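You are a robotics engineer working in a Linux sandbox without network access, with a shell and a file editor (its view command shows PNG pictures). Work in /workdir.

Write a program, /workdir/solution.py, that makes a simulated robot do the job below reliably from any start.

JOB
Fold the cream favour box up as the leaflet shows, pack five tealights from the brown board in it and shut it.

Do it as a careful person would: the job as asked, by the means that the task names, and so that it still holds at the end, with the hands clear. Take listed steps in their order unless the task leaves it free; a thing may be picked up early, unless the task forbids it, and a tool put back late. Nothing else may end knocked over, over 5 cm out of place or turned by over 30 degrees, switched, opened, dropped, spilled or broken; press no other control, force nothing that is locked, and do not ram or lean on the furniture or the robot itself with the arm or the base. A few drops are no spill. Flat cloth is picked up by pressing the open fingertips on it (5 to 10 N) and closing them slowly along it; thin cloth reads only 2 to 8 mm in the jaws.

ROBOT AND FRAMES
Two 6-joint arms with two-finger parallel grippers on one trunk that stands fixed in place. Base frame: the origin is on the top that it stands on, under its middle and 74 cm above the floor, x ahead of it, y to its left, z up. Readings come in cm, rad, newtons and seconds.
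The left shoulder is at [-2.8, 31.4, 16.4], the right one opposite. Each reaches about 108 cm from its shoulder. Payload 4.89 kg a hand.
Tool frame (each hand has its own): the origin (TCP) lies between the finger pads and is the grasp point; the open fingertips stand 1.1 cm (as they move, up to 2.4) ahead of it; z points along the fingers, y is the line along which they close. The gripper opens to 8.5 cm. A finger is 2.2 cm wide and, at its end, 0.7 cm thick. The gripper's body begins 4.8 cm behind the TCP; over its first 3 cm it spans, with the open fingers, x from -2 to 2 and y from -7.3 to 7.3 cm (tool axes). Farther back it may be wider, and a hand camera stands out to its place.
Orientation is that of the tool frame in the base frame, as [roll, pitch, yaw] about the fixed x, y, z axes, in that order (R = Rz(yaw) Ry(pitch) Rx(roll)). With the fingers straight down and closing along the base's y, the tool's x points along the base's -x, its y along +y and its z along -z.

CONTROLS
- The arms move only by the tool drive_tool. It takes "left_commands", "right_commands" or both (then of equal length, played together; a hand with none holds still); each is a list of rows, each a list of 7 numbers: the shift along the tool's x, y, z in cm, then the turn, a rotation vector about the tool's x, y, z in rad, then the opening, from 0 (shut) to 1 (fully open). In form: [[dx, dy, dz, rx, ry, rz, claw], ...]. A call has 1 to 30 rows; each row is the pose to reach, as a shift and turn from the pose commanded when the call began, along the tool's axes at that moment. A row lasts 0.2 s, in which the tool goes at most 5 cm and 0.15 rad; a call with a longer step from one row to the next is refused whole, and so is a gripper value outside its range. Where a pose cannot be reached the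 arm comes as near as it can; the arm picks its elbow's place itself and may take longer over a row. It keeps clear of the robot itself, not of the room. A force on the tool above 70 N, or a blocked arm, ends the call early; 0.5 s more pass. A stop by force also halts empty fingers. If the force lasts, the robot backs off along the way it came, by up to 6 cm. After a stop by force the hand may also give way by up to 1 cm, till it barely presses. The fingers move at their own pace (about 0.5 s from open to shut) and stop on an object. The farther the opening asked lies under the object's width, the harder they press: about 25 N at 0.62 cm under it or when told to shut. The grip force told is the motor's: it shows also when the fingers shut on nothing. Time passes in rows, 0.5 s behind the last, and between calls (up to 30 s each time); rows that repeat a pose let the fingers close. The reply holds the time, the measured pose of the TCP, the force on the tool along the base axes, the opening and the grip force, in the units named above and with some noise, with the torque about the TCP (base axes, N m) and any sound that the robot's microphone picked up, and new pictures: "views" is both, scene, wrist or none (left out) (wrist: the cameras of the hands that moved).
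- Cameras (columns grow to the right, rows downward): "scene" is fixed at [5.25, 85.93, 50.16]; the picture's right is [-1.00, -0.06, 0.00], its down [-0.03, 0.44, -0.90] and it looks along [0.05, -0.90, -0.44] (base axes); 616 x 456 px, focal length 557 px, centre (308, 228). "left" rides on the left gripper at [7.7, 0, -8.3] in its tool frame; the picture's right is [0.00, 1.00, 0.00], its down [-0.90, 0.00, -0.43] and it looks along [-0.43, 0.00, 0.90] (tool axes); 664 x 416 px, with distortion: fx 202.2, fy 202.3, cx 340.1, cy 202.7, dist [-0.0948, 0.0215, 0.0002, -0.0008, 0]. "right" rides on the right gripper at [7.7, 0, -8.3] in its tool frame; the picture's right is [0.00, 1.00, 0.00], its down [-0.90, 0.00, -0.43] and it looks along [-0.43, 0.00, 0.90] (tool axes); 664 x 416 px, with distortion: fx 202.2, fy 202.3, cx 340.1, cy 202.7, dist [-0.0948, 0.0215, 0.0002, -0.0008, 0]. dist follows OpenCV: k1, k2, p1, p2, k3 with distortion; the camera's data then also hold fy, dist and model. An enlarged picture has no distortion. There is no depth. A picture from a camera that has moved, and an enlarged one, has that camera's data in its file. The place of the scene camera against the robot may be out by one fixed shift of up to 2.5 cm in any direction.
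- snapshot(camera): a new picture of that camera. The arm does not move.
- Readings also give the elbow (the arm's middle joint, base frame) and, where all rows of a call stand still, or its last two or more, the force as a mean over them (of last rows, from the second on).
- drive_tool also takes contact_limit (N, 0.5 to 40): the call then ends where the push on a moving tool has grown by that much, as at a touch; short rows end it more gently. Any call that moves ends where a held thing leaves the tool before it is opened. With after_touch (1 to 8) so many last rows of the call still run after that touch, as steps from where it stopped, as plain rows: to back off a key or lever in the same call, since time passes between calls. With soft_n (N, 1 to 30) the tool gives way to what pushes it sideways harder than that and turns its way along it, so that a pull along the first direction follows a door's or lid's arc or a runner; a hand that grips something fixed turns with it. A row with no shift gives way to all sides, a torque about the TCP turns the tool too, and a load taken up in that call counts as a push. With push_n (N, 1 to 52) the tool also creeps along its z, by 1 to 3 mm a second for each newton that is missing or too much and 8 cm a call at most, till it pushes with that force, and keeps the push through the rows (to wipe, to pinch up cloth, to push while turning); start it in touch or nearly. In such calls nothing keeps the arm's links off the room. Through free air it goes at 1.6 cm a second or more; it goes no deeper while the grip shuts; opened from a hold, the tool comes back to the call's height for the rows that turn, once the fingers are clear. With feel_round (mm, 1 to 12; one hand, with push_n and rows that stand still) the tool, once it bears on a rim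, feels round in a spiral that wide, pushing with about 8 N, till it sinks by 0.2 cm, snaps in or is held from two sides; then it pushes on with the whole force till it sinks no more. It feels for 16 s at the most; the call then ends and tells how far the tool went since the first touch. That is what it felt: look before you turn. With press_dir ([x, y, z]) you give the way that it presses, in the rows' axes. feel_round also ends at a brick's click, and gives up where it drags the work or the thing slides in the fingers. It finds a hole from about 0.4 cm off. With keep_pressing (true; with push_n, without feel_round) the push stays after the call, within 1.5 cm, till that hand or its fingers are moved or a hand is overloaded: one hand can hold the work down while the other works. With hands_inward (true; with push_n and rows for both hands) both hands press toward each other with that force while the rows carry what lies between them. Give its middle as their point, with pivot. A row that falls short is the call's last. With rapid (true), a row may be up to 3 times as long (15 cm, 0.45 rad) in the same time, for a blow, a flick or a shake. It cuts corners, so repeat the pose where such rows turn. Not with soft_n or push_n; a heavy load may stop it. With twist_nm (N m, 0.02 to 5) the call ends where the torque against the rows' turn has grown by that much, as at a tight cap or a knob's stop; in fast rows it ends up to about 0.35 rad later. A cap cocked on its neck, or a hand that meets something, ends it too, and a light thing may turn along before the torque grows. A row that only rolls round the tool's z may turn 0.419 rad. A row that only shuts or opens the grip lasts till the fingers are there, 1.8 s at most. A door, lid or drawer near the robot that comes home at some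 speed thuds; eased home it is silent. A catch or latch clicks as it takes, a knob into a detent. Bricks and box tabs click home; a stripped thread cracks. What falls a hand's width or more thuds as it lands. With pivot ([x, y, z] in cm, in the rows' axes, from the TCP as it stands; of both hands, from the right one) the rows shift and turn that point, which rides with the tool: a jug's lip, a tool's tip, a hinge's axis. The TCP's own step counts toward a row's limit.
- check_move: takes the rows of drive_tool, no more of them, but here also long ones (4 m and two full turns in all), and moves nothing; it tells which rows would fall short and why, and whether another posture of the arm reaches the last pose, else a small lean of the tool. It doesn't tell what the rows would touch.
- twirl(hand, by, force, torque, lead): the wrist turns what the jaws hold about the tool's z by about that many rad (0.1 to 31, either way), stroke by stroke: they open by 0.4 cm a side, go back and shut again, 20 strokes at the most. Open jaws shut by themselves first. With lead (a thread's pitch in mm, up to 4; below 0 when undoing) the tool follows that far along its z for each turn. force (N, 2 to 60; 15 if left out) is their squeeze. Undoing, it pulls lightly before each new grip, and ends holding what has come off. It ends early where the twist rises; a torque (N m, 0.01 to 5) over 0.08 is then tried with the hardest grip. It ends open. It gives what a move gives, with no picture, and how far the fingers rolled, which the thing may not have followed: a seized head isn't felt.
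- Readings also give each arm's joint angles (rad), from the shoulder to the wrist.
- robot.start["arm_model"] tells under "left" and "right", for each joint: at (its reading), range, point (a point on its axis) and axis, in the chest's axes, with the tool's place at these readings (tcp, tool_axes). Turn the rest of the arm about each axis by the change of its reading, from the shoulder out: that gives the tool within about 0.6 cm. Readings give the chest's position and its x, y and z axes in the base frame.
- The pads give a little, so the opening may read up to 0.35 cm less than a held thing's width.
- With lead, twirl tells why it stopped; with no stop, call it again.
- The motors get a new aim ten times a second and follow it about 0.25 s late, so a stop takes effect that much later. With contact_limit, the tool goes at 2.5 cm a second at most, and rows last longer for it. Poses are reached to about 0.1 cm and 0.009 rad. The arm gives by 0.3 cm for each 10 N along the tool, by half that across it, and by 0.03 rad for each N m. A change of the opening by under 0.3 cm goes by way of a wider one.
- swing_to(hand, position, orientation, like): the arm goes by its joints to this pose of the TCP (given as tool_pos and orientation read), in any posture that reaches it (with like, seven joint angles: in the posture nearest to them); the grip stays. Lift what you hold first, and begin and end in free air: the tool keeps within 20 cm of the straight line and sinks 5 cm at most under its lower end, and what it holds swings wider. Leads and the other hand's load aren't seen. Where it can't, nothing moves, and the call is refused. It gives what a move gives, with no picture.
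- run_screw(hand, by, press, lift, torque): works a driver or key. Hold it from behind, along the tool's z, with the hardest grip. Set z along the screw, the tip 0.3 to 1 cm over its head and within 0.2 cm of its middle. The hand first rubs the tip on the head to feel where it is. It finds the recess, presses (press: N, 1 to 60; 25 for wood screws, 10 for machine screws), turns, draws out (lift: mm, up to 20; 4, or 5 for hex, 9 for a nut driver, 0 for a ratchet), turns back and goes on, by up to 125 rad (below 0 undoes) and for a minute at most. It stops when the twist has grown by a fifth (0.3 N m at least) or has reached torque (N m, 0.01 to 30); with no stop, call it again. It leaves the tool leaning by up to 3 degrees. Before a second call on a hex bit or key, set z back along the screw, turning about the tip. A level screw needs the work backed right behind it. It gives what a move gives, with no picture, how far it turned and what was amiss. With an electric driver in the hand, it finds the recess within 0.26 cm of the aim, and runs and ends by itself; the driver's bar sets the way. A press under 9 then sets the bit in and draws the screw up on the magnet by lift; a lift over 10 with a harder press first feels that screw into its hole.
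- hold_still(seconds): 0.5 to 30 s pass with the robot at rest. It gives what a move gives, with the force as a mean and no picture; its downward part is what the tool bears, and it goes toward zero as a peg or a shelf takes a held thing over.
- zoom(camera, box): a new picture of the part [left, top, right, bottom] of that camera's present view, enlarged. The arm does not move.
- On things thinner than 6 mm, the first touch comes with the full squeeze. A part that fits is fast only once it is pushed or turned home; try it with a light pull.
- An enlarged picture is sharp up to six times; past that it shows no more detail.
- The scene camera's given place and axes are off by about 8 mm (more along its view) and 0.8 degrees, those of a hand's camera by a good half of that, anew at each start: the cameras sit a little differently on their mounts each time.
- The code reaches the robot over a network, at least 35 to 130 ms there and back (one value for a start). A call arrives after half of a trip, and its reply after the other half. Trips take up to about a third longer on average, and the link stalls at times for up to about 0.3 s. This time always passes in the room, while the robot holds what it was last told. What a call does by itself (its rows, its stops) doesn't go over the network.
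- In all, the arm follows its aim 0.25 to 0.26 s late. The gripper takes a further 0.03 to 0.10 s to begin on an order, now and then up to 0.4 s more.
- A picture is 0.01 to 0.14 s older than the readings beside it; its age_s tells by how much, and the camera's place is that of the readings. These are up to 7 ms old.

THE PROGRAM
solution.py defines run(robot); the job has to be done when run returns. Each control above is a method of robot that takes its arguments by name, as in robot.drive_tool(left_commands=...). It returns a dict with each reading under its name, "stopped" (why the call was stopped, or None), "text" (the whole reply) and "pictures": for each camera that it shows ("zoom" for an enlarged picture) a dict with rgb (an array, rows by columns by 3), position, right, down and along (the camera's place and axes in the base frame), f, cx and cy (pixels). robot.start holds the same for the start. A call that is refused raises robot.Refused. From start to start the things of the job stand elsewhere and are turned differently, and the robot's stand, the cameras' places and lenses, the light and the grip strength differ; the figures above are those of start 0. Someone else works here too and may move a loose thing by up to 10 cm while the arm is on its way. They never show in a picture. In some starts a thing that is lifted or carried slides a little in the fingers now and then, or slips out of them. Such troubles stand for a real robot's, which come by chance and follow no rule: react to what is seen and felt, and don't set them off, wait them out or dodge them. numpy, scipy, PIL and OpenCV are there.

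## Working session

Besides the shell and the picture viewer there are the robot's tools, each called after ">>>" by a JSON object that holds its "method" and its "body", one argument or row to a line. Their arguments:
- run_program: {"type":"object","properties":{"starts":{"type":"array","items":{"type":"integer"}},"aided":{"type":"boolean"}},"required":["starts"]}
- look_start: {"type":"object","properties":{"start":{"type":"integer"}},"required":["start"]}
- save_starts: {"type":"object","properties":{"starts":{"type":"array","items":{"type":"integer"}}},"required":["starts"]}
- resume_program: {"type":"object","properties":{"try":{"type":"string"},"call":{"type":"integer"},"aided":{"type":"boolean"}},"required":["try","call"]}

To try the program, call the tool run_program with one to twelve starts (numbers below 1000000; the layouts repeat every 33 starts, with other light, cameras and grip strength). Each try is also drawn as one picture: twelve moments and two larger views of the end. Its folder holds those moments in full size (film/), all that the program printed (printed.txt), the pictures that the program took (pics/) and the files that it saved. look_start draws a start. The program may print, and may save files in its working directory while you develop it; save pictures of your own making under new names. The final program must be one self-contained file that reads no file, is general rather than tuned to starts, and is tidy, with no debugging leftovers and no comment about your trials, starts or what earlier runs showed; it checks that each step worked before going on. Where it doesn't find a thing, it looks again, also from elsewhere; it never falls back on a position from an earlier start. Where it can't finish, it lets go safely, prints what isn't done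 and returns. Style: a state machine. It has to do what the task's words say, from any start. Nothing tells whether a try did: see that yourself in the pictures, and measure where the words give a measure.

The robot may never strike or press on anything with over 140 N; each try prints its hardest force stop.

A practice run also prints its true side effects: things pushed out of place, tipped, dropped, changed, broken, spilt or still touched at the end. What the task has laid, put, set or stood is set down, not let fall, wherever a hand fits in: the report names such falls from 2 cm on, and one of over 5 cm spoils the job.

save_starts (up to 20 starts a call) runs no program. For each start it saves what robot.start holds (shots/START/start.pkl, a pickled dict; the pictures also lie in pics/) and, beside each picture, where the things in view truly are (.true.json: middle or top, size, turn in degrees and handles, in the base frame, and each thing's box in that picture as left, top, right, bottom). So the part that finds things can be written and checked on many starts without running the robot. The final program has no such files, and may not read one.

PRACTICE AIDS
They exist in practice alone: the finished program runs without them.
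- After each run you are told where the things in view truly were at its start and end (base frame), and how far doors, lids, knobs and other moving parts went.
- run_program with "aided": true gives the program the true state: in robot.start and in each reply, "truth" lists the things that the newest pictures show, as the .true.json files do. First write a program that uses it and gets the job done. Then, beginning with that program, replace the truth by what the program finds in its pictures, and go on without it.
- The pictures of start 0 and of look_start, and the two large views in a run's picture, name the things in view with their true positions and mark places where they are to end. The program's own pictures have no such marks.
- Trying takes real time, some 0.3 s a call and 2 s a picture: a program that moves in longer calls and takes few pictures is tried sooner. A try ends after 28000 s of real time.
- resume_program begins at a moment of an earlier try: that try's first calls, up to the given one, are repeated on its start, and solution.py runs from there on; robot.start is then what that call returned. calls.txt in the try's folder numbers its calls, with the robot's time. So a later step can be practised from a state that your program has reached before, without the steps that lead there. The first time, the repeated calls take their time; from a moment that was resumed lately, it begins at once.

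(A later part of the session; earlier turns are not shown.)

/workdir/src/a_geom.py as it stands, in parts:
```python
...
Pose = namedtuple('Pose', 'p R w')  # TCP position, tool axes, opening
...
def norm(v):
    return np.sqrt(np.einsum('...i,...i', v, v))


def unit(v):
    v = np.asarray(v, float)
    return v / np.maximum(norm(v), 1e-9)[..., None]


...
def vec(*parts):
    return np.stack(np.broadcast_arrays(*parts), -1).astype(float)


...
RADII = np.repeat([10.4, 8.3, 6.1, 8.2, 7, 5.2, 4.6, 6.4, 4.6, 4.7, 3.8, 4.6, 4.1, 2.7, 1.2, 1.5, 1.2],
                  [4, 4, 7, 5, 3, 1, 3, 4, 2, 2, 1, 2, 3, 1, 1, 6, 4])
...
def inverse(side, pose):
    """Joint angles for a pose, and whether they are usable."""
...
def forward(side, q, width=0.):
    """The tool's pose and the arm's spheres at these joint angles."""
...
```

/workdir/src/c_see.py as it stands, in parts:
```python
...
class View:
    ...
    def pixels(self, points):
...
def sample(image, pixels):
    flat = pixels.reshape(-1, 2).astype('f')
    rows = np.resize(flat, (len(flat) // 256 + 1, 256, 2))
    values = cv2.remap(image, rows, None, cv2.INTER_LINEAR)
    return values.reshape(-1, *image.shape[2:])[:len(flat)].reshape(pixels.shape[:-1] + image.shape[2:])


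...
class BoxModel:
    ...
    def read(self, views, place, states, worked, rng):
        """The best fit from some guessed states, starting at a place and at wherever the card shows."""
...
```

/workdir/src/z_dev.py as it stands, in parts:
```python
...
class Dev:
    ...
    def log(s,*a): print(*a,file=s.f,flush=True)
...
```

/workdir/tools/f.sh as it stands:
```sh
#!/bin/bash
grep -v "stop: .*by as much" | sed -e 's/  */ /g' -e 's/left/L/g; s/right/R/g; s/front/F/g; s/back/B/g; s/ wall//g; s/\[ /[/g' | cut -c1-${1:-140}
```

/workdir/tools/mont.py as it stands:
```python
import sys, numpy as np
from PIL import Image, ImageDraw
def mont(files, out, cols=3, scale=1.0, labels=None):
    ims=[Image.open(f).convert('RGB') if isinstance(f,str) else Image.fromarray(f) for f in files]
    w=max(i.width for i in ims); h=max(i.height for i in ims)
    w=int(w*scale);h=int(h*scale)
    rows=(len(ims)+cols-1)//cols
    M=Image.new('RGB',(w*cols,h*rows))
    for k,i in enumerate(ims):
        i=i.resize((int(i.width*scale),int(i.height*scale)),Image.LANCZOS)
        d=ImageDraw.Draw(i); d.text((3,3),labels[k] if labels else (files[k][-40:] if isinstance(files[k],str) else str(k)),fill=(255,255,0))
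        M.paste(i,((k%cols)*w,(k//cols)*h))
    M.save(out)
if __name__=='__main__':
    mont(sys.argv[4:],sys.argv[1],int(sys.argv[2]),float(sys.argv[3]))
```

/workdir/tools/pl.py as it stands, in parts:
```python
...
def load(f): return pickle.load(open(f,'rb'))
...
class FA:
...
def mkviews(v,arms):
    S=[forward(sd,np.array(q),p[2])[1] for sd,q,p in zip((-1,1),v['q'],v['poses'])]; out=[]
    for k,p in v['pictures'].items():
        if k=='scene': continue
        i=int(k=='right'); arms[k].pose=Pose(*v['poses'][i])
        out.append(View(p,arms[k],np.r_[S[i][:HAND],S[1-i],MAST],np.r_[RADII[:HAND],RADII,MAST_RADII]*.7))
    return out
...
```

>>> {"method": "run_program", "body": {
  "starts": [16,28,21,30],
  "aided": true
}}

```text
start 16: the program ran to its end; ended at 160 s after 159 calls; force stops 0; side effects: none; picture: runs/048_start16/film.png
truly, at the start (base frame, cm): cream favour box middle [9.1, -20.8, 0.2], turned 6.0 degrees; tealight middle [22.2, 26.2, 1.9], turned 71.0 degrees; cream favour box inside top [9.1, -20.6, 0.3], turned 6.0 degrees; tealight middle [6.2, 26.7, 1.9], turned 122.0 degrees; tealight middle [5.9, 17.7, 1.9], turned 105.0 degrees; tealight middle [14.0, 21.9, 1.9], turned 88.0 degrees; tealight middle [21.9, 17.2, 1.9], turned 54.0 degrees; large taped parcel middle [30.0, 83.0, 9.0], turned 178.0 degrees; cream favour box right back ear middle [19.4, -10.4, 0.2], turned to 0.0 degrees (shut 90.0, open 0.0); cream favour box right lid wing middle [17.3, -1.4, 0.2], turned to 0.0 degrees (shut 90.0, open 0.0); cream favour box right side middle [20.4, -19.6, 0.2], turned to -0.0 degrees (shut 90.0, open 0.0)
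truly, at the end (base frame, cm): cream favour box middle [9.1, -20.8, 0.2], turned 6.0 degrees; tealight middle [22.2, 26.2, 1.9], turned 71.0 degrees; cream favour box inside top [9.1, -20.6, 0.3], turned 6.0 degrees; tealight middle [6.2, 26.7, 1.9], turned 122.0 degrees; tealight middle [5.9, 17.7, 1.9], turned 105.0 degrees; tealight middle [14.0, 21.9, 1.9], turned 88.0 degrees; tealight middle [21.9, 17.2, 1.9], turned 54.0 degrees; cream favour box right back ear middle [19.4, -10.4, 0.2], turned to 0.0 degrees (shut 90.0, open 0.0); cream favour box right lid wing middle [17.3, -1.4, 0.2], turned to 0.0 degrees (shut 90.0, open 0.0); cream favour box right side middle [20.4, -19.6, 0.2], turned to -0.0 degrees (shut 90.0, open 0.0); cream favour box back wall middle [8.1, -11.5, 0.2], turned to -0.0 degrees (shut 90.0, open 0.0); cream favour box lid middle [7.2, -2.8, 0.2], turned to -0.0 degrees (shut 90.0, open 0.0); cream favour box lid flap middle [6.3, 5.5, 0.2], turned to 0.0 degrees (shut 90.0, open 0.0); cream favour box right front ear middle [21.3, -28.8, 0.2], turned to -0.0 degrees (shut 90.0, open 0.0); cream favour box left lid wing middle [-2.9, -3.5, 0.2], turned to 0.0 degrees (shut 90.0, open 0.0); cream favour box front wall middle [10.1, -30.1, 0.2], turned to -0.0 degrees (shut 90.0, open 0.0)
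truly, parts that move: cream favour box right back ear turns from 90 (shut) to 0 (open) degrees: 0 at the start, 0 to 0 on the way, 0 at the end; cream favour box right lid wing turns from 90 (shut) to 0 (open) degrees: 0 at the start, 0 to 0 on the way, 0 at the end; cream favour box right side turns from 90 (shut) to 0 (open) degrees: -0 at the start, -0 to -0 on the way, -0 at the end; cream favour box front wall turns from 90 (shut) to 0 (open) degrees: -0 at the start, -0 to -0 on the way, -0 at the end; cream favour box back wall turns from 90 (shut) to 0 (open) degrees: -0 at the start, -0 to -0 on the way, -0 at the end; cream favour box left side turns from 90 (shut) to 0 (open) degrees: -0 at the start, -0 to -0 on the way, -0 at the end; cream favour box wall top turns from 90 (shut) to 0 (open) degrees: -0 at the start, -0 to -0 on the way, -0 at the end; cream favour box left front ear turns from 90 (shut) to 0 (open) degrees: -0 at the start, -0 to -0 on the way, -0 at the end

start 28: the program ran to its end; ended at 127 s after 165 calls; force stops 0; side effects: none; picture: runs/048_start28/film.png
truly, at the start (base frame, cm): cream favour box middle [3.8, 21.4, 0.2], turned 143.0 degrees; tealight middle [8.8, -23.7, 1.9], turned -82.0 degrees; cream favour box inside top [3.7, 21.2, 0.3], turned 143.0 degrees; tealight middle [1.4, -29.2, 1.9], turned -99.0 degrees; tealight middle [0.3, -20.3, 1.9], turned -116.0 degrees; tealight middle [17.3, -27.1, 1.9], turned -48.0 degrees; tealight middle [16.1, -18.1, 1.9], turned -65.0 degrees; box leaflet middle [37.1, 18.4, 13.3], turned -85.0 degrees
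truly, at the end (base frame, cm): cream favour box middle [3.8, 21.4, 0.2], turned 143.0 degrees; tealight middle [8.8, -23.7, 1.9], turned -82.0 degrees; cream favour box inside top [3.7, 21.2, 0.3], turned 143.0 degrees; tealight middle [1.4, -29.2, 1.9], turned -99.0 degrees; tealight middle [0.3, -20.3, 1.9], turned -116.0 degrees; tealight middle [17.3, -27.1, 1.9], turned -48.0 degrees; tealight middle [16.1, -18.1, 1.9], turned -65.0 degrees; box leaflet middle [37.1, 18.4, 13.3], turned -85.0 degrees; cream favour box left side middle [12.9, 14.6, 0.2], turned to -0.0 degrees (shut 90.0, open 0.0); cream favour box left back ear middle [7.3, 7.2, 0.2], turned to 0.0 degrees (shut 90.0, open 0.0); cream favour box left front ear middle [18.4, 22.0, 0.2], turned to -0.0 degrees (shut 90.0, open 0.0); cream favour box left lid wing middle [0.9, 0.5, 0.2], turned to 0.0 degrees (shut 90.0, open 0.0); cream favour box inner wall middle [13.0, 33.6, 0.2], turned to -0.0 degrees (shut 90.0, open 0.0); cream favour box wall top middle [11.2, 31.2, 0.2], turned to -0.0 degrees (shut 90.0, open 0.0); cream favour box front wall middle [9.4, 28.8, 0.2], turned to -0.0 degrees (shut 90.0, open 0.0); cream favour box back wall middle [-1.7, 13.9, 0.2], turned to -0.0 degrees (shut 90.0, open 0.0)
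truly, parts that move: cream favour box back wall turns from 90 (shut) to 0 (open) degrees: -0 at the start, -0 to -0 on the way, -0 at the end; cream favour box left back ear turns from 90 (shut) to 0 (open) degrees: 0 at the start, 0 to 0 on the way, 0 at the end; cream favour box left side turns from 90 (shut) to 0 (open) degrees: -0 at the start, -0 to -0 on the way, -0 at the end; cream favour box lid turns from 90 (shut) to 0 (open) degrees: -0 at the start, -0 to -0 on the way, -0 at the end; cream favour box right back ear turns from 90 (shut) to 0 (open) degrees: 0 at the start, 0 to 0 on the way, 0 at the end; cream favour box right side turns from 90 (shut) to 0 (open) degrees: 0 at the start, 0 to 0 on the way, 0 at the end; cream favour box front wall turns from 90 (shut) to 0 (open) degrees: -0 at the start, -0 to -0 on the way, -0 at the end; cream favour box left lid wing turns from 90 (shut) to 0 (open) degrees: 0 at the start, 0 to 0 on the way, 0 at the end

start 21: the program ran to its end; ended at 137 s after 166 calls; force stops 0; side effects: none; picture: runs/048_start21/film.png
truly, at the start (base frame, cm): cream favour box middle [6.4, -24.0, 0.2], turned -33.0 degrees; tealight middle [15.1, 30.7, 1.9], turned -52.0 degrees; cream favour box inside top [6.5, -23.8, 0.3], turned -33.0 degrees; tealight middle [18.3, 22.3, 1.9], turned -35.0 degrees; tealight middle [3.3, 16.7, 1.9], turned -86.0 degrees; tealight middle [9.2, 23.7, 1.9], turned -69.0 degrees; tealight middle [0.2, 25.1, 1.9], turned -103.0 degrees; cream favour box lid flap middle [21.0, -1.8, 0.2], turned to 0.0 degrees (shut 90.0, open 0.0); cream favour box right lid wing middle [25.1, -14.1, 0.2], turned to 0.0 degrees (shut 90.0, open 0.0); large taped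 parcel middle [25.0, 78.0, 9.0], turned 178.0 degrees; cream favour box lid middle [16.4, -8.8, 0.2], turned to 0.0 degrees (shut 90.0, open 0.0); brown board middle [9.2, 23.7, 0.5], turned -69.0 degrees
truly, at the end (base frame, cm): cream favour box middle [6.4, -24.0, 0.2], turned -33.0 degrees; tealight middle [15.1, 30.7, 1.9], turned -52.0 degrees; cream favour box inside top [6.5, -23.8, 0.3], turned -33.0 degrees; tealight middle [18.3, 22.3, 1.9], turned -35.0 degrees; tealight middle [3.3, 16.7, 1.9], turned -86.0 degrees; tealight middle [9.2, 23.7, 1.9], turned -69.0 degrees; tealight middle [0.2, 25.1, 1.9], turned -103.0 degrees; cream favour box lid flap middle [21.0, -1.8, 0.2], turned to 0.0 degrees (shut 90.0, open 0.0); cream favour box lid middle [16.4, -8.8, 0.2], turned to 0.0 degrees (shut 90.0, open 0.0); cream favour box right lid wing middle [25.1, -14.1, 0.2], turned to 0.0 degrees (shut 90.0, open 0.0); cream favour box left lid wing middle [8.1, -3.0, 0.2], turned to 0.0 degrees (shut 90.0, open 0.0); brown board middle [9.2, 23.7, 0.5], turned -69.0 degrees; cream favour box right back ear middle [21.0, -22.4, 0.2], turned to 0.0 degrees (shut 90.0, open 0.0); cream favour box back wall middle [11.6, -16.2, 0.2], turned to -0.0 degrees (shut 90.0, open 0.0); cream favour box left back ear middle [2.1, -10.0, 0.2], turned to 0.0 degrees (shut 90.0, open 0.0); cream favour box right side middle [15.9, -30.2, 0.2], turned to -0.0 degrees (shut 90.0, open 0.0)
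truly, parts that move: cream favour box lid flap turns from 90 (shut) to 0 (open) degrees: 0 at the start, 0 to 0 on the way, 0 at the end; cream favour box right lid wing turns from 90 (shut) to 0 (open) degrees: 0 at the start, 0 to 0 on the way, 0 at the end; cream favour box lid turns from 90 (shut) to 0 (open) degrees: 0 at the start, 0 to 0 on the way, 0 at the end; cream favour box back wall turns from 90 (shut) to 0 (open) degrees: -0 at the start, -0 to -0 on the way, -0 at the end; cream favour box left side turns from 90 (shut) to 0 (open) degrees: -0 at the start, -0 to -0 on the way, -0 at the end; cream favour box front wall turns from 90 (shut) to 0 (open) degrees: -0 at the start, -0 to -0 on the way, -0 at the end; cream favour box wall top turns from 90 (shut) to 0 (open) degrees: -0 at the start, -0 to -0 on the way, -0 at the end; cream favour box left back ear turns from 90 (shut) to 0 (open) degrees: 0 at the start, 0 to 0 on the way, 0 at the end

start 30: the program ran to its end; ended at 147 s after 164 calls; force stops 0; side effects: none; picture: runs/048_start30/film.png
truly, at the start (base frame, cm): cream favour box middle [9.4, 27.0, 0.2], turned -7.0 degrees; tealight middle [21.8, -31.2, 1.9], turned -69.0 degrees; cream favour box inside top [9.4, 27.2, 0.3], turned -7.0 degrees; tealight middle [6.3, -27.6, 1.9], turned -120.0 degrees; tealight middle [15.1, -25.0, 1.9], turned -103.0 degrees; tealight middle [8.3, -18.9, 1.9], turned -137.0 degrees; tealight middle [23.9, -22.4, 1.9], turned -86.0 degrees; box leaflet middle [37.7, 10.3, 13.3], turned -97.0 degrees; brown board middle [15.1, -25.0, 0.5], turned -103.0 degrees; cream favour box right front ear middle [19.5, 16.5, 0.2], turned to -0.0 degrees (shut 90.0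, open 0.0)
truly, at the end (base frame, cm): cream favour box middle [9.4, 27.0, 0.2], turned -7.0 degrees; tealight middle [21.8, -31.2, 1.9], turned -69.0 degrees; cream favour box inside top [9.4, 27.2, 0.3], turned -7.0 degrees; tealight middle [6.3, -27.6, 1.9], turned -120.0 degrees; tealight middle [15.1, -25.0, 1.9], turned -103.0 degrees; tealight middle [8.3, -18.9, 1.9], turned -137.0 degrees; tealight middle [23.9, -22.4, 1.9], turned -86.0 degrees; cream favour box right front ear middle [19.5, 16.5, 0.2], turned to -0.0 degrees (shut 90.0, open 0.0); cream favour box inner wall middle [7.6, 11.9, 0.2], turned to 0.0 degrees (shut 90.0, open 0.0); cream favour box wall top middle [7.9, 14.8, 0.2], turned to -0.0 degrees (shut 90.0, open 0.0); cream favour box front wall middle [8.3, 17.8, 0.2], turned to -0.0 degrees (shut 90.0, open 0.0); cream favour box right side middle [20.6, 25.7, 0.2], turned to -0.0 degrees (shut 90.0, open 0.0); box leaflet middle [37.7, 10.3, 13.3], turned -97.0 degrees; cream favour box left front ear middle [-2.9, 19.2, 0.2], turned to -0.0 degrees (shut 90.0, open 0.0); cream favour box right back ear middle [21.7, 34.9, 0.2], turned to 0.0 degrees (shut 90.0, open 0.0); cream favour box left side middle [-1.9, 28.4, 0.2], turned to -0.0 degrees (shut 90.0, open 0.0)
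truly, parts that move: cream favour box right front ear turns from 90 (shut) to 0 (open) degrees: -0 at the start, -0 to -0 on the way, -0 at the end; cream favour box front wall turns from 90 (shut) to 0 (open) degrees: -0 at the start, -0 to -0 on the way, -0 at the end; cream favour box wall top turns from 90 (shut) to 0 (open) degrees: -0 at the start, -0 to -0 on the way, -0 at the end; cream favour box left side turns from 90 (shut) to 0 (open) degrees: -0 at the start, -0 to -0 on the way, -0 at the end; cream favour box left front ear turns from 90 (shut) to 0 (open) degrees: -0 at the start, -0 to -0 on the way, -0 at the end; cream favour box inner wall turns from 90 (shut) to 0 (open) degrees: 0 at the start, 0 to 0 on the way, 0 at the end; cream favour box back wall turns from 90 (shut) to 0 (open) degrees: -0 at the start, -0 to -0 on the way, -0 at the end; cream favour box right side turns from 90 (shut) to 0 (open) degrees: -0 at the start, -0 to -0 on the way, -0 at the end
```

```bash
cd /workdir; for d in runs/048*; do echo "## $d"; tail -n +3 $d/log.txt | sed 's/np.float64//g; s/np.int64//g' | grep -v "^\[.*{" | tools/f.sh 200; done; cat > tmp/cal2.py <<'E'
exec(open('/workdir/tools/pl.py').read())
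import collections
D=[x for f in glob.glob('runs/048*/cal.pkl') for x in load(f)]
print(collections.Counter((d['why'][:45],d['row']==1) for d in D))
res=collections.defaultdict(list)
for d in D:
    if 'other arm' not in d['why'] or d['row']==1: continue
    q=inverse(d['side'],Pose(d['path'][d['row']-1],d['R'],0))[0]; W=forward(d['side'],q,d['w'])[1]; S=forward(-d['side'],d['qh'],0.)[1]
    G=norm(W[:,None]-S[None])-RADII[:,None]-RADII; a,b=np.unravel_index(G.argmin(),G.shape); res[tuple(sorted((int(a),int(b))))].append(round(float(G.min()),1))
for k in sorted(res): print(k,sorted(res[k]),end='; ')
E
python3 tmp/cal2.py
```

```text
## runs/048_start16
 note: the L forearm leant on something, up to 22 N
 note: the L forearm leant on something, up to 30 N
 note: the L forearm leant on something, up to 18 N
 found leaflet [-17.1 -9.86 90.91] [0.37 0.93]
 found board [13.71 21.7 -91.75] [0.76 0.84]
 found box [8.56 -21.27 4.2 ] [0.79 0.87]
[9] t=15.4 cpu=14 real=53 ((-39.5), (28.5)) [[5.9, 26.4, 1.9], [13.7, 21.7, 1.9], [21.5, 17.0, 1.9], [21.8, 25.9, 1.9], [5.7, 17.4, 1.9]]
box [-0.54 -0.47 -1.8 ]
 calibrated [9.02 -20.79 5.97] [-0.02 0.19 -0.15 0.07 0.27 0.25] [-0.05 0.29 0.13 -0.55 0.41 -0.4 ] [0.58 0.48 0.43 0.41 0.77 0.68 0.62 0.67]
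[19] t=49.6 cpu=18 real=112 e=[-0.08 0.01 -0.03]
[22] t=59.6 cpu=19 real=129 v9 L [9.03 -20.92 5.98] e=[-0.07 -0.12 -0.02] q=0.77 
 still leaflet 0.12 1.0
 still board 0.86 0.85
[25] t=68.7 cpu=21 real=144 v10 R [8.98 -20.83 5.91] e=[-0.12 -0.03 -0.09] q=0.60 inner=120
 still leaflet 0.13 1.0
 still board 0.8 0.9
## runs/048_start21
 found leaflet [-20.22 -4.27 86.81] [0.36 0.92]
 found board [9.21 23.66 109.79] [0.72 0.87]
 found box [6.03 -23.58 -33.78] [0.78 0.9 ]
[9] t=15.0 cpu=14 real=52 ((-43.5), (24.5)) [[0.1, 25.2, 1.9], [9.2, 23.7, 1.9], [15.1, 30.6, 1.9], [18.1, 22.2, 1.9], [3.3, 16.6, 1.9]]
box [-0.37 0.42 -0.78]
 calibrated [6.56 -23.89 -33.46] [0.51 0.04 -0.19 0.02 0.03 -0.57] [-0.19 0.51 -0.81 -0.45 -0.14 -0.42] [0.38 0.45 0.3 0.38 0.46 0.53 0.55 0.51]
[19] t=50.8 cpu=18 real=107 e=[0.16 0.11 -0.46]
[22] t=60.8 cpu=23 real=128 v9 L [6.55 -23.81 -33.5 ] e=[0.15 0.19 -0.5 ] q=0.51 inner=79
 still leaflet 0.0 0.0
 still board 0.42 0.93
[24] t=67.1 cpu=25 real=139 v10 L [6.56 -23.82 -33.5 ] e=[0.16 0.18 -0.5 ] q=0.53 
 still leaflet 0.0 0.0
 still board 0.41 0.91
## runs/048_start28
 found leaflet [35.7 17.81 -83.88] [0.79 0.91]
 found board [8.7 -23.92 -83.12] [0.71 0.83]
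 found box [3.36 21.2 144.18] [0.64 0.95]
[9] t=15.2 cpu=15 real=53 ((-9.5), (58.5)) [[8.7, -23.8, 1.9], [17.2, -27.2, 1.9], [16.0, -18.2, 1.9], [0.2, -20.4, 1.9], [1.5, -29.3, 1.9]]
box [-0.44 -0.2 1.18]
leaflet [-1.4 -0.59 1.12]
 calibrated [3.82 21.43 143.1 ] [-0.26 -0.04 0.23 0.15 0.02 0.01] [-0.15 0.64 0.61 0.25 0.16 0.65] [0.46 0.51 0.4 0.45 0.5 0.55 0.55 0.55]
[18] t=46.4 cpu=18 real=99 e=[0.02 0.03 0.1 ]
[21] t=56.5 cpu=19 real=114 v9 L [3.83 21.36 143.14] e=[0.03 -0.04 0.14] q=0.48 
 still leaflet 0.54 0.87
 still board 0.04 1.0
[24] t=65.2 cpu=20 real=128 v10 R [3.83 21.45 143.24] e=[0.03 0.05 0.24] q=0.54 
 still leaflet 0.12 1.0
 still board 0.59 0.93
## runs/048_start30
 found leaflet [36.66 10.39 -95.64] [0.82 0.92]
 found board [14.71 -25.03 -102.77] [0.75 0.88]
 found box [9.21 27.44 -6.61] [0.61 0.92]
[9] t=14.9 cpu=15 real=51 ((-10.0), (58.0)) [[23.5, -22.4, 1.9], [14.6, -25.0, 1.9], [21.4, -31.2, 1.9], [5.8, -27.5, 1.9], [8.0, -18.6, 1.9]]
box [-0.19 0.44 0.39]
leaflet [-1.04 0.09 1.36]
 calibrated [9.32 27.05 -6.75] [-0.21 0.3 0.44 -0.35 0.17 -0.16] [-0.32 0.61 0.32 0.62 0.26 -0.08] [0.47 0.55 0.46 0.41 0.76 0.57 0.59 0.57]
[21] t=54.5 cpu=18 real=111 e=[-0.08 0.05 0.25]
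[24] t=63.8 cpu=21 real=128 v9 L [9.38 26.89 -6.8 ] e=[-0.02 -0.11 0.2 ] q=0.60 
 still leaflet 0.04 1.0
 still board 0.55 0.9
[27] t=73.2 cpu=23 real=145 v10 R [9.3 27.18 -6.84] e=[-0.1 0.18 0.16] q=0.56 
 still leaflet 0.06 1.0
 still board 0.73 0.91
Counter({('the arm would meet the other arm', False): 234, ('every row is in reach', False): 127, ('joint 6 at its end (1 is at the shoulder)', True): 93, ('the arm would meet the other arm', True): 36, ("the arm would meet the robot's body", True): 3, ("the arm can't take that pose from this postur", True): 1})
(12, 36) [-1.4]; (29, 32) [-1.4, -1.2, -1.1, -0.9, -0.7, -0.3]; (29, 33) [-1.9, -1.9, -1.9, -1.8, -1.2, -1.0, -1.0, -0.9, -0.9, -0.7, -0.4, 0.1]; (29, 34) [-2.3, -2.0, -2.0, -1.8, -1.4, -1.4, -1.2, -0.8]; (29, 36) [-1.7, -1.7, -1.5, -1.1, -0.7]; (29, 37) [-1.9, -1.8, -1.7, -1.2]; (29, 39) [-2.6, -1.6, -1.0, -1.0, -0.9, 1.4]; (29, 40) [0.1]; (29, 41) [-0.9]; (29, 48) [-2.2]; (30, 41) [-1.3, -1.0]; (32, 35) [-0.8, -0.5, 0.3, 0.7]; (32, 36) [-0.8, -0.7, -0.7, -0.6, -0.4, -0.4, -0.4, -0.0, -0.0, 0.5, 1.1]; (32, 37) [-0.8, 0.1, 0.3]; (32, 38) [0.3, 0.5, 0.8, 1.8]; (32, 39) [0.1, 0.7, 1.2]; (33, 35) [-1.7, -1.3, -0.9]; (33, 36) [-1.9, -1.5, -1.4, -1.4, -1.4, -1.4, -1.2, -1.1, -0.8, -0.8, -0.5]; (33, 37) [-1.7, -1.7, -1.7, -1.7, -1.5, -1.4, -1.1, -0.8]; (33, 38) [-1.4, -1.3, -0.9]; (33, 39) [0.1, 0.1]; (33, 44) [-0.0]; (34, 35) [-1.7, -1.7, -1.5, -1.3, -1.2, -1.0]; (34, 36) [-1.4, -1.3, -1.2, -1.0, -1.0, -0.9]; (34, 37) [-1.9, -1.7, -1.3, -1.2]; (34, 41) [-1.6, -1.1]; (35, 36) [-1.8, -1.6, -1.5, -1.4, -1.4, -1.2, -0.8]; (35, 37) [-2.0, -1.7, -1.7, -1.5, -1.2]; (35, 39) [-1.4, -0.5, 0.2]; (35, 40) [0.8]; (35, 41) [-1.7, -1.7, -1.5, -1.5]; (36, 36) [-1.7, -1.6, -1.4, -1.3, -1.3, -1.2, -1.2, -1.2, -1.1, -1.0, -1.0, -0.9]; (36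, 37) [-1.9, -1.7, -1.6, -1.5, -1.3, -1.3, -1.2, -1.2, -1.2, -1.2, -1.1, -1.1, -1.0, -1.0, -1.0, -0.9, -0.8, -0.7, -0.4, -0.4]; (36, 38) [-1.2, -1.2, -1.0, -1.0, -0.9, -0.9, -0.8, -0.8, -0.5, -0.0]; (36, 39) [-0.7, -0.6, 0.3]; (36, 40) [0.3]; (36, 41) [-1.8, -1.7, -1.1]; (36, 45) [-1.2]; (37, 37) [-1.2]; (37, 38) [-1.3, -1.3]; (37, 39) [-1.3]; (37, 41) [-2.2, -2.1, -1.8, -1.6, -1.4, -1.2]; (37, 45) [-1.1]; (37, 48) [-1.2, -1.0, -0.6]; (38, 39) [-1.0]; (38, 41) [-2.1, -2.1, -2.0, -1.9, -1.6, -1.6, -1.5, -1.4]; (38, 45) [-2.1, -1.3, -0.8]; (38, 48) [-1.9]; (39, 40) [-1.6]; (39, 41) [-2.3, -1.8, 0.8]; (39, 47) [-2.9]; (39, 48) [-2.2, -1.0]; (39, 49) [0.6]; (40, 41) [-2.2, -1.5, -0.5]; (40, 45) [-1.5]; (40, 49) [-1.0]; (40, 51) [-2.8, -0.6]; (41, 43) [-0.1]; (41, 45) [-1.4]; (41, 46) [0.7]; (45, 49) [-0.3]; 
```

```bash
cd /workdir && cat > tmp/cal3.py <<'E'
exec(open('/workdir/tools/pl.py').read())
D=[x for f in glob.glob('runs/048*/cal.pkl') for x in load(f)]
B=[]
for d in D:
    if 'other arm' not in d['why'] or d['row']==1: continue
    B.append((d['side'],inverse(d['side'],Pose(d['path'][d['row']-1],d['R'],0))[0],d['w'],d['qh']))
for f in glob.glob('runs/04[3-6]*/log.txt'):
    for l in open(f):
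        if 'stop:' in l and 'other arm' in l:
            q=[np.array(x.split(),float) for x in re.findall(r'\[([^\]]*)\]',l)]
            if len(q)==2: B.append((1,q[1],0.,q[0]))
print(len(B))
def frames(side,q,w):
    P,S=forward(side,q,w); n=unit(S[32]-S[29]); link=unit(S[35]-S[33]); return S,np.array([n,link,np.cross(n,link)*side]),P
for k,(side,q,w,qh) in enumerate(B):
    a,b=frames(side,q,w),frames(-side,qh,0.); G=norm(a[0][:,None]-b[0][None])-RADII[:,None]-RADII; i,j=np.unravel_index(G.argmin(),G.shape)
    if G.min()>.05:
        if i>j: a,b,i,j=b,a,j,i
        u=unit(b[0][j]-a[0][i]); print(k,i,j,round(G.min(),1),'wristframe',a[1]@u if i<36 else u@a[2].R,'toolframe',-u@b[2].R,'| in own tool',u@a[2].R)
pickle.dump(B,open('tmp/bound.pkl','wb'))
E
python3 tmp/cal3.py; head -12 runs/048_start16/calls.txt; python3 -c "
import pickle
for n in (14,16,19,20,21,29,47,49,52):
    s=pickle.load(open(f'shots/{n}/start.pkl','rb')); print(n,s['left_tool_pos'],s['left_joint angles'],s['left_elbow'],s['right_tool_pos'])"
```

```text
242
3 32 38 0.5 wristframe [ 0.8  -0.45 -0.39] toolframe [-0.21 -0.97  0.15] | in own tool [-0.23  0.88 -0.41]
33 32 39 0.1 wristframe [ 0.87 -0.34 -0.35] toolframe [-0.44  0.9  -0.02] | in own tool [ 0.24 -0.92  0.31]
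34 32 37 0.3 wristframe [ 0.83 -0.41 -0.36] toolframe [-0.4   0.91  0.13] | in own tool [-0.7   0.68 -0.19]
39 32 39 0.7 wristframe [ 0.92 -0.39 -0.09] toolframe [-0.56  0.8  -0.19] | in own tool [0.03 0.92 0.39]
44 32 38 1.8 wristframe [ 0.77 -0.64  0.02] toolframe [-0.99 -0.14  0.08] | in own tool [-0.46 -0.73  0.51]
51 33 39 0.1 wristframe [0.9  0.17 0.4 ] toolframe [-0.82  0.55 -0.14] | in own tool [-0.61 -0.79  0.05]
52 33 39 0.1 wristframe [ 0.95 -0.23  0.19] toolframe [-0.88  0.47  0.02] | in own tool [0.97 0.23 0.06]
85 29 33 0.1 wristframe [-0.25  0.81  0.53] toolframe [-0.91  0.11 -0.39] | in own tool [-0.37 -0.78  0.5 ]
87 32 36 1.1 wristframe [ 0.64 -0.77 -0.07] toolframe [0.95 0.29 0.07] | in own tool [-0.76  0.64  0.12]
88 32 39 1.2 wristframe [ 0.76 -0.54  0.36] toolframe [-0.87  0.47 -0.16] | in own tool [-0.71  0.42  0.56]
96 29 39 1.4 wristframe [0.02 0.99 0.1 ] toolframe [-0.95 -0.29  0.08] | in own tool [ 0.13 -0.99  0.1 ]
124 32 38 0.3 wristframe [ 0.88 -0.4   0.26] toolframe [-0.97  0.2  -0.1 ] | in own tool [-0.89  0.31  0.33]
125 32 35 0.3 wristframe [ 0.85 -0.48  0.23] toolframe [-0.98 -0.15 -0.08] | in own tool [-0.93  0.24  0.29]
141 35 40 0.8 wristframe [-0.25  0.97  0.02] toolframe [-0.92  0.39  0.01] | in own tool [ 0.99 -0.07 -0.1 ]
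142 41 46 0.7 wristframe [ 0.1  -0.95 -0.29] toolframe [-0.83  0.28  0.48] | in own tool [ 0.1  -0.95 -0.29]
166 35 39 0.2 wristframe [0.23 0.92 0.31] toolframe [-0.96 -0.26 -0.13] | in own tool [-0.04  0.99  0.13]
168 36 40 0.3 wristframe [-0.7   0.63 -0.34] toolframe [-0.77 -0.62 -0.17] | in own tool [-0.7   0.63 -0.34]
170 32 37 0.1 wristframe [ 0.97 -0.12 -0.22] toolframe [-0.86  0.43  0.26] | in own tool [-0.99 -0.11  0.13]
171 32 35 0.7 wristframe [ 0.6  -0.66 -0.45] toolframe [-0.93  0.38 -0.04] | in own tool [-0.85  0.48 -0.22]
177 32 36 0.5 wristframe [ 0.81 -0.5   0.29] toolframe [-0.51 -0.81 -0.31] | in own tool [-0.76  0.34  0.55]
178 39 41 0.8 wristframe [-0.71  0.7   0.13] toolframe [0.72 0.66 0.21] | in own tool [-0.71  0.7   0.13]
179 32 38 0.8 wristframe [ 0.86 -0.51 -0.05] toolframe [-0.08  0.98  0.16] | in own tool [-0.92  0.31  0.25]
215 36 39 0.3 wristframe [-0.33 -0.77 -0.55] toolframe [-0.88  0.47  0.03] | in own tool [-0.33 -0.77 -0.55]
228 39 49 0.6 wristframe [0.13 0.96 0.25] toolframe [-0.89 -0.45 -0.08] | in own tool [0.13 0.96 0.25]
231 29 40 0.1 wristframe [-0.56  0.8   0.19] toolframe [-0.78  0.59 -0.2 ] | in own tool [0.04 0.88 0.48]
234 29 33 1.9 wristframe [0.03 0.93 0.37] toolframe [0.95 0.24 0.2 ] | in own tool [-0.36  0.86  0.36]
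235 32 38 2.4 wristframe [ 0.43 -0.86  0.26] toolframe [-0.98 -0.16  0.15] | in own tool [-0.03  0.9   0.44]
236 32 39 3.2 wristframe [ 0.52 -0.73  0.43] toolframe [-0.99 -0.11 -0.08] | in own tool [-0.82  0.02  0.57]
237 32 40 3.3 wristframe [ 0.62 -0.76  0.17] toolframe [-0.99 -0.03  0.11] | in own tool [-0.59  0.75  0.28]
238 32 40 3.3 wristframe [ 0.62 -0.76  0.17] toolframe [-0.99 -0.03  0.11] | in own tool [-0.59  0.75  0.28]
239 32 40 2.9 wristframe [ 0.84 -0.52  0.15] toolframe [-0.98  0.18 -0.08] | in own tool [-0.02  0.99  0.17]
240 32 40 2.9 wristframe [ 0.84 -0.52  0.15] toolframe [-0.98  0.18 -0.08] | in own tool [-0.02  0.99  0.17]
241 32 39 1.9 wristframe [ 0.85 -0.32  0.42] toolframe [-0.99  0.12 -0.02] | in own tool [-0.58  0.76  0.3 ]
1 2.2 s drive_tool
2 5.0 s drive_tool
3 8.0 s drive_tool
4 8.1 s snapshot
5 8.3 s snapshot
6 12.0 s drive_tool
7 15.4 s drive_tool
8 15.5 s snapshot
9 15.7 s snapshot
10 29.7 s drive_tool
11 33.7 s drive_tool
12 33.8 s snapshot
14 [39.2, 51.53, 34.16] [-0.679, -0.419, 0.0, 1.909, 1.492, 1.571, -0.679] [-6.93, 30.35, 55.25] [47.45, 0.39, 24.63]
16 [43.89, 52.48, 26.84] [-0.618, -0.281, 0.0, 2.009, 1.73, 1.571, -0.62] [-3.16, 34.86, 57.48] [47.47, 0.32, 27.1]
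19 [61.26, 51.53, 29.58] [-0.414, 0.131, 0.0, 1.562, 1.693, 1.571, -0.414] [11.47, 43.5, 58.7] [47.41, 2.61, 28.3]
20 [49.29, 48.94, 25.84] [-0.471, -0.155, 0.0, 1.941, 1.785, 1.571, -0.471] [0.39, 38.53, 58.32] [47.45, -1.15, 28.18]
21 [32.41, 45.81, 30.82] [-0.67, -0.654, 0.0, 2.1, 1.445, 1.571, -0.67] [-13.84, 25.34, 49.9] [47.13, 5.72, 25.75]
29 [38.46, 52.08, 34.13] [-0.707, -0.433, 0.0, 1.918, 1.485, 1.571, -0.707] [-7.26, 29.96, 55.06] [46.85, 7.6, 27.37]
47 [48.3, 50.28, 23.74] [-0.51, -0.161, 0.0, 2.0, 1.84, 1.571, -0.51] [0.67, 38.22, 58.46] [46.66, 8.61, 24.82]
49 [35.67, 43.32, 29.16] [-0.513, -0.564, 0.0, 2.108, 1.543, 1.571, -0.515] [-13.38, 30.35, 52.35] [47.45, 2.13, 25.55]
52 [47.14, 50.72, 25.94] [-0.534, -0.202, 0.0, 1.976, 1.773, 1.571, -0.534] [-0.62, 37.02, 57.85] [47.43, -1.69, 33.91]
```

View /workdir/runs/048_start16/film.png

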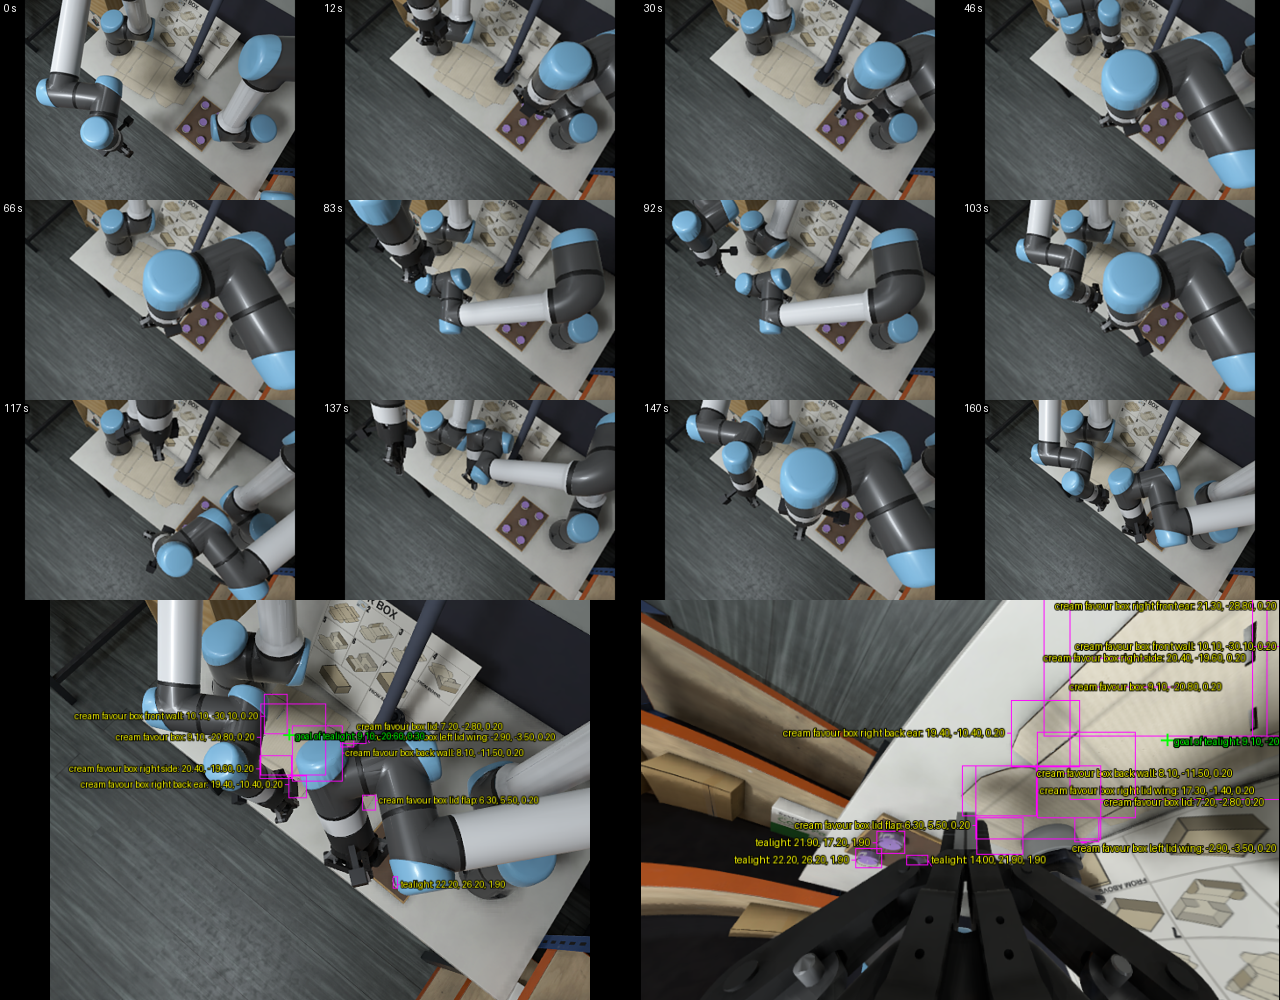

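```bash
cd /workdir && grep -l leant runs/*/log.txt; grep -h "leant" runs/*/log.txt | sort | uniq -c | sort -rn | head -8; python3 - <<'E'
exec(open('/workdir/tools/pl.py').read())
out=[]
for d in sorted(glob.glob('shots/*'),key=lambda x:int(x.split('/')[1])):
    s=load(d+'/start.pkl'); n=int(d.split('/')[1]); r=[]
    for h,side in (('left',-1),('right',1)):
        q=np.delete(s[h+'_joint angles'],2); P,S=forward(side,q,8.5); y=(-side*S[:,1]+RADII)[8:]
        if y.max()>58: r.append(f'{h[0]} q1={q[0]:.2f} y={y.max():.0f}@{y.argmax()+8} x={S[8+y.argmax(),0]:.0f} tcp={P.p.round().astype(int).tolist()}')
    out.append(f'{n}: '+' | '.join(r))
print('\n'.join(out))
E
```

```text
runs/031_start44/log.txt
runs/046_start44/log.txt
runs/048_start16/log.txt
      1    stop: stopped in row 5 (right hand): the arm was blocked (forearm on something outside); the commanded pose is now the measured one | the right forearm leant on something, up to 38 N [-1.64 -0.12  1.63  1.51  1.59 -1.64]
      1    note: the right wrist leant on something, up to 35 N
      1    note: the right wrist leant on something, up to 29 N
      1    note: the right wrist leant on something, up to 21 N
      1    note: the right wrist leant on something, up to 19 N
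      1    note: the right forearm leant on something, up to 64 N | hardest press of base, trunk or arm so far: 63 N
      1    note: the left forearm leant on something, up to 30 N
      1    note: the left forearm leant on something, up to 22 N
0: r q1=-0.69 y=72@29 x=33 tcp=[50, -61, 31]
1: r q1=-0.52 y=63@29 x=30 tcp=[46, -49, 26]
2: 
3: r q1=-0.71 y=67@29 x=26 tcp=[43, -56, 33]
4: r q1=-0.72 y=65@29 x=22 tcp=[40, -54, 24]
5: 
6: 
7: 
8: r q1=-0.61 y=61@29 x=22 tcp=[39, -49, 33]
9: r q1=-0.48 y=60@29 x=25 tcp=[41, -45, 32]
10: r q1=-0.59 y=70@29 x=36 tcp=[52, -57, 32]
11: r q1=-0.81 y=60@29 x=15 tcp=[33, -51, 32]
12: 
13: r q1=-0.64 y=60@29 x=19 tcp=[36, -48, 30]
14: l q1=-0.68 y=63@29 x=22 tcp=[39, 52, 34]
15: 
16: l q1=-0.62 y=65@29 x=27 tcp=[44, 53, 27]
17: 
18: r q1=-0.45 y=64@29 x=36 tcp=[51, -49, 31]
19: l q1=-0.41 y=67@29 x=46 tcp=[61, 52, 30]
20: l q1=-0.47 y=64@29 x=34 tcp=[49, 49, 26]
21: 
22: r q1=-0.52 y=62@29 x=27 tcp=[43, -48, 31]
23: r q1=-0.30 y=59@29 x=35 tcp=[48, -41, 31]
24: r q1=-0.56 y=64@29 x=29 tcp=[45, -51, 30]
25: 
26: r q1=-0.43 y=61@29 x=30 tcp=[45, -45, 26]
27: 
28: 
29: l q1=-0.71 y=63@29 x=21 tcp=[38, 52, 34]
30: r q1=-0.46 y=59@29 x=25 tcp=[40, -44, 24]
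31: r q1=-0.48 y=62@29 x=28 tcp=[44, -47, 31]
32: 
33: r q1=-1.35 y=72@46 x=25 tcp=[25, -64, 31]
34: r q1=-0.40 y=62@29 x=35 tcp=[50, -46, 34]
35: 
36: r q1=-0.64 y=72@29 x=35 tcp=[52, -59, 30]
37: r q1=-0.47 y=60@29 x=26 tcp=[42, -45, 25]
38: 
39: r q1=-0.56 y=64@29 x=28 tcp=[45, -50, 34]
40: 
41: r q1=-0.64 y=64@29 x=25 tcp=[42, -52, 28]
42: r q1=-0.62 y=73@29 x=37 tcp=[54, -60, 25]
43: r q1=-0.52 y=65@29 x=32 tcp=[48, -50, 24]
44: r q1=-1.61 y=103@46 x=18 tcp=[18, -95, 37]
45: r q1=-0.54 y=61@29 x=25 tcp=[41, -47, 33]
46: r q1=-0.66 y=73@29 x=35 tcp=[52, -61, 32]
47: l q1=-0.51 y=65@29 x=32 tcp=[48, 50, 24]
48: 
49: 
50: 
51: 
52: l q1=-0.53 y=65@29 x=31 tcp=[47, 51, 26]
77: r q1=-0.73 y=71@29 x=30 tcp=[47, -61, 33]
110: r q1=-0.54 y=68@29 x=35 tcp=[51, -54, 28]
143: r q1=-0.74 y=63@29 x=21 tcp=[38, -53, 26]
176: r q1=-0.63 y=70@29 x=34 tcp=[50, -58, 32]
209: r q1=-0.55 y=65@29 x=30 tcp=[46, -51, 32]
1001: r q1=-0.59 y=67@29 x=31 tcp=[47, -54, 33]
1002: r q1=-0.53 y=60@29 x=24 tcp=[40, -46, 34]
1003: r q1=-0.76 y=65@29 x=22 tcp=[39, -55, 25]
1004: 
1005: 
1006: l q1=-0.56 y=65@29 x=30 tcp=[47, 52, 26]
1007: 
1008: r q1=-0.44 y=65@29 x=38 tcp=[53, -49, 32]
1009: l q1=-0.57 y=63@29 x=26 tcp=[42, 49, 34]
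1010: l q1=-0.45 y=60@29 x=27 tcp=[43, 45, 31]
1011: l q1=-0.55 y=62@29 x=26 tcp=[43, 49, 32]
1012: r q1=-0.58 y=62@29 x=24 tcp=[40, -48, 29]
1013: r q1=-0.48 y=66@29 x=37 tcp=[53, -51, 25]
1014: r q1=-0.45 y=66@29 x=39 tcp=[54, -50, 24]
1015: r q1=-0.37 y=59@29 x=30 tcp=[45, -43, 28]
```

```bash
cd /workdir && cat > tmp/s3.py <<'E'
exec(open('/workdir/tools/pl.py').read())
ims=[]
for d in ['runs/048_start16','runs/048_start21','runs/047_start14','runs/048_start28','runs/048_start30','runs/047_start22']:
    arms={k:FA(k) for k in('left','right')}; V=[load(f) for f in sorted(glob.glob(d+'/v*.pkl'))[:2]]; W=[mkviews(v,arms)[0] for v in V]
    P=vec(*np.meshgrid(np.arange(-90,90,.3),np.arange(70,-20,-.3))[::-1],0)*[1,-1,1]
    im=np.concatenate([sample(W[0].picture['rgb'],W[0].pixels(P))[:,:300],sample(W[1].picture['rgb'],W[1].pixels(P))[:,300:]],1).copy()
    for y in (-65,-60,-55,55,60,65): im[::6,int((y+90)/.3)]=(255,0,0)
    ims.append(im)
mont(ims,'tmp/m1.png',2,1.1)
E
python3 tmp/s3.py
```

```text
(no output)
```

View /workdir/tmp/m1.png

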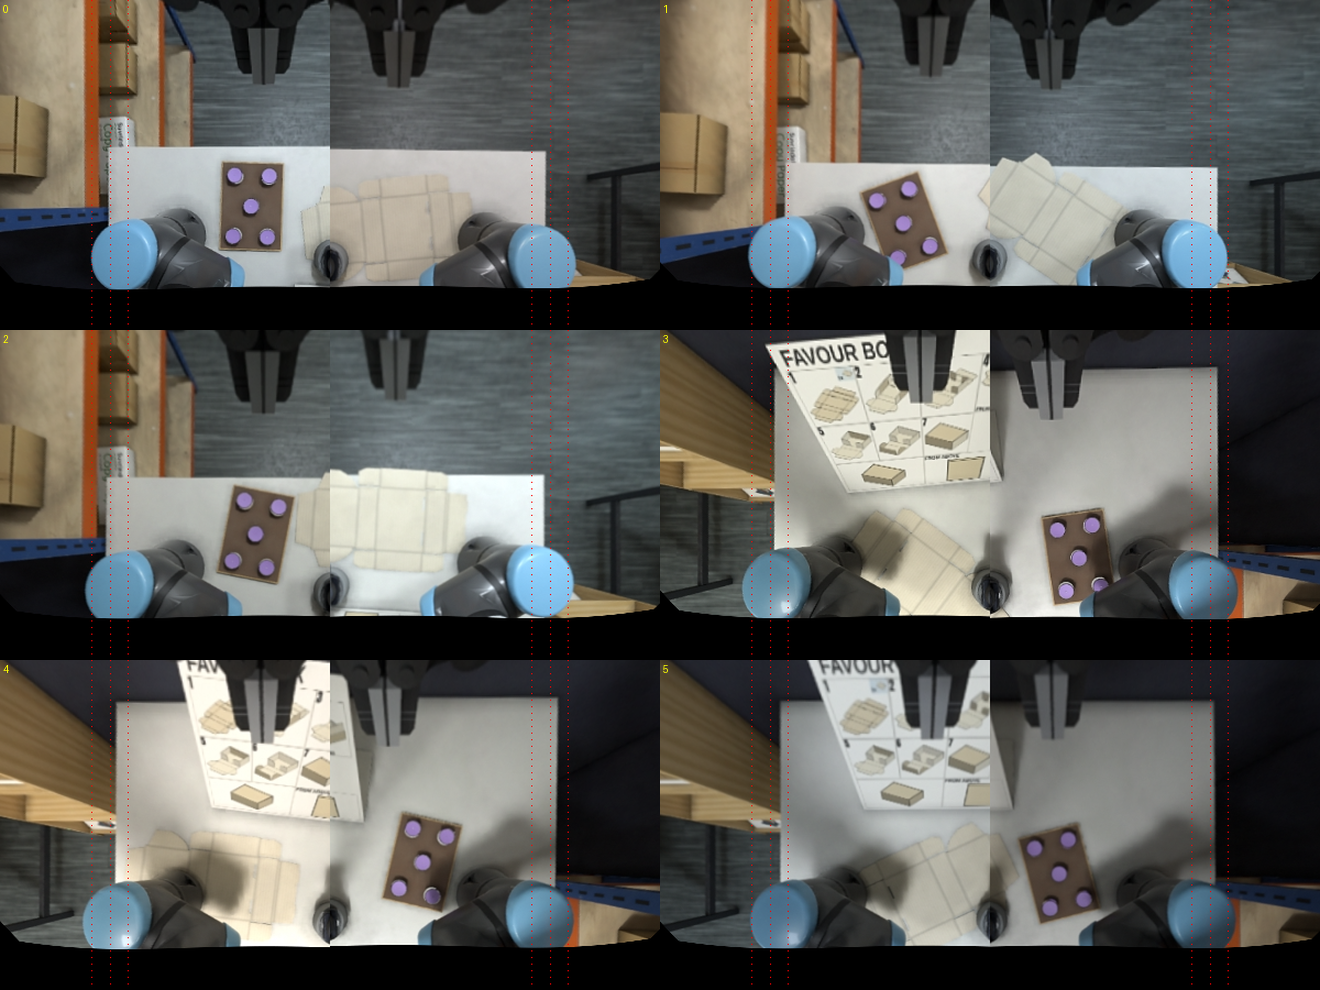

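```bash
cd /workdir && cat > tmp/cal4.py <<'E'
exec(open('/workdir/tools/pl.py').read())
B=load('tmp/bound.pkl'); D=[x for f in glob.glob('runs/048*/cal.pkl') for x in load(f)]
FREE=[(d['side'],inverse(d['side'],Pose(d['path'][-1],d['R'],0))[0],d['w'],d['qh']) for d in D if d['row'] is None]
def frames(side,q,w):
    P,S=forward(side,q,w); n=unit(S[32]-S[29]); link=unit(S[35]-S[33]); fore=unit(S[28]-S[20]); return S,n,link,P.p,P.R[:,0],P.R[:,2],fore
def stack(L): return [[np.array(x) for x in zip(*[frames(*(( s,q,w) if k==0 else (-s,qh,0.))) for s,q,w,qh in L])] for k in (0,1)]
SB,SF=stack(B),stack(FREE)
groups=[range(29,30),range(30,33),range(33,36),range(36,38),range(38,39),range(39,41),range(41,42),range(42,43),range(43,49),range(49,53)]
def model(p,F):
    S,n,link,tcp,x,z,fore=F; R=RADII.copy()
    for g,v in zip(groups,p): R[list(g)]+=v
    e=p[len(groups):]
    ex=[S[:,32]+e[0]*n+e[1]*link, tcp+e[3]*x+e[4]*z, S[:,29]+e[6]*n+e[7]*link]
    return np.concatenate([S,np.stack(ex,1)],1),np.r_[R,e[2],e[5],e[8]]
def gap(p,SS):
    (a,r),(b,_)=model(p,SS[0]),model(p,SS[1]); return (norm(a[:,8:,None]-b[:,None,8:])-r[8:,None]-r[8:]).reshape(len(a),-1).min(1)
def res(p):
    g=gap(p,SB)+.6; f=gap(p,SF)+.6
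    return np.r_[np.where(g>0,2.5*g,g),np.minimum(f,0),.5*p[:len(groups)]]
best=None
for seed in range(6):
    rng=np.random.default_rng(seed); p0=np.r_[np.zeros(len(groups)),.7,-2,5.5,-2,-12,4.5,0,2,4.5]+np.r_[np.zeros(len(groups)),rng.normal(size=9)*.7]
    r=optimize.least_squares(res,p0,max_nfev=40)
    if best is None or r.cost<best.cost: best=r
p=best.x; print(best.cost,[round(RADII[g[0]]+v,1) for g,v in zip(groups,p)],p[len(groups):]); g=gap(p,SB); print(np.percentile(g,[0,5,25,50,75,95,100]),np.sort(g)[-8:],np.percentile(gap(p,SF),[0,5,50]))
E
python3 tmp/cal4.py | sed 's/np.float64//g'
```

```text
60.657981616302436 [(5.1), (6.7), (4.2), (4.5), (4.3), (1.9), (1.8), (1.0), (0.9), (0.8)] [ -1.13  -3.05   5.85  -5.04 -10.8    1.53   1.47   2.05   4.99]
[-2.15 -1.43 -1.11 -0.88 -0.61 -0.2   0.69] [-0.1  -0.08 -0.06 -0.05  0.07  0.16  0.21  0.69] [-2.21 -1.57 -0.6 ]
```

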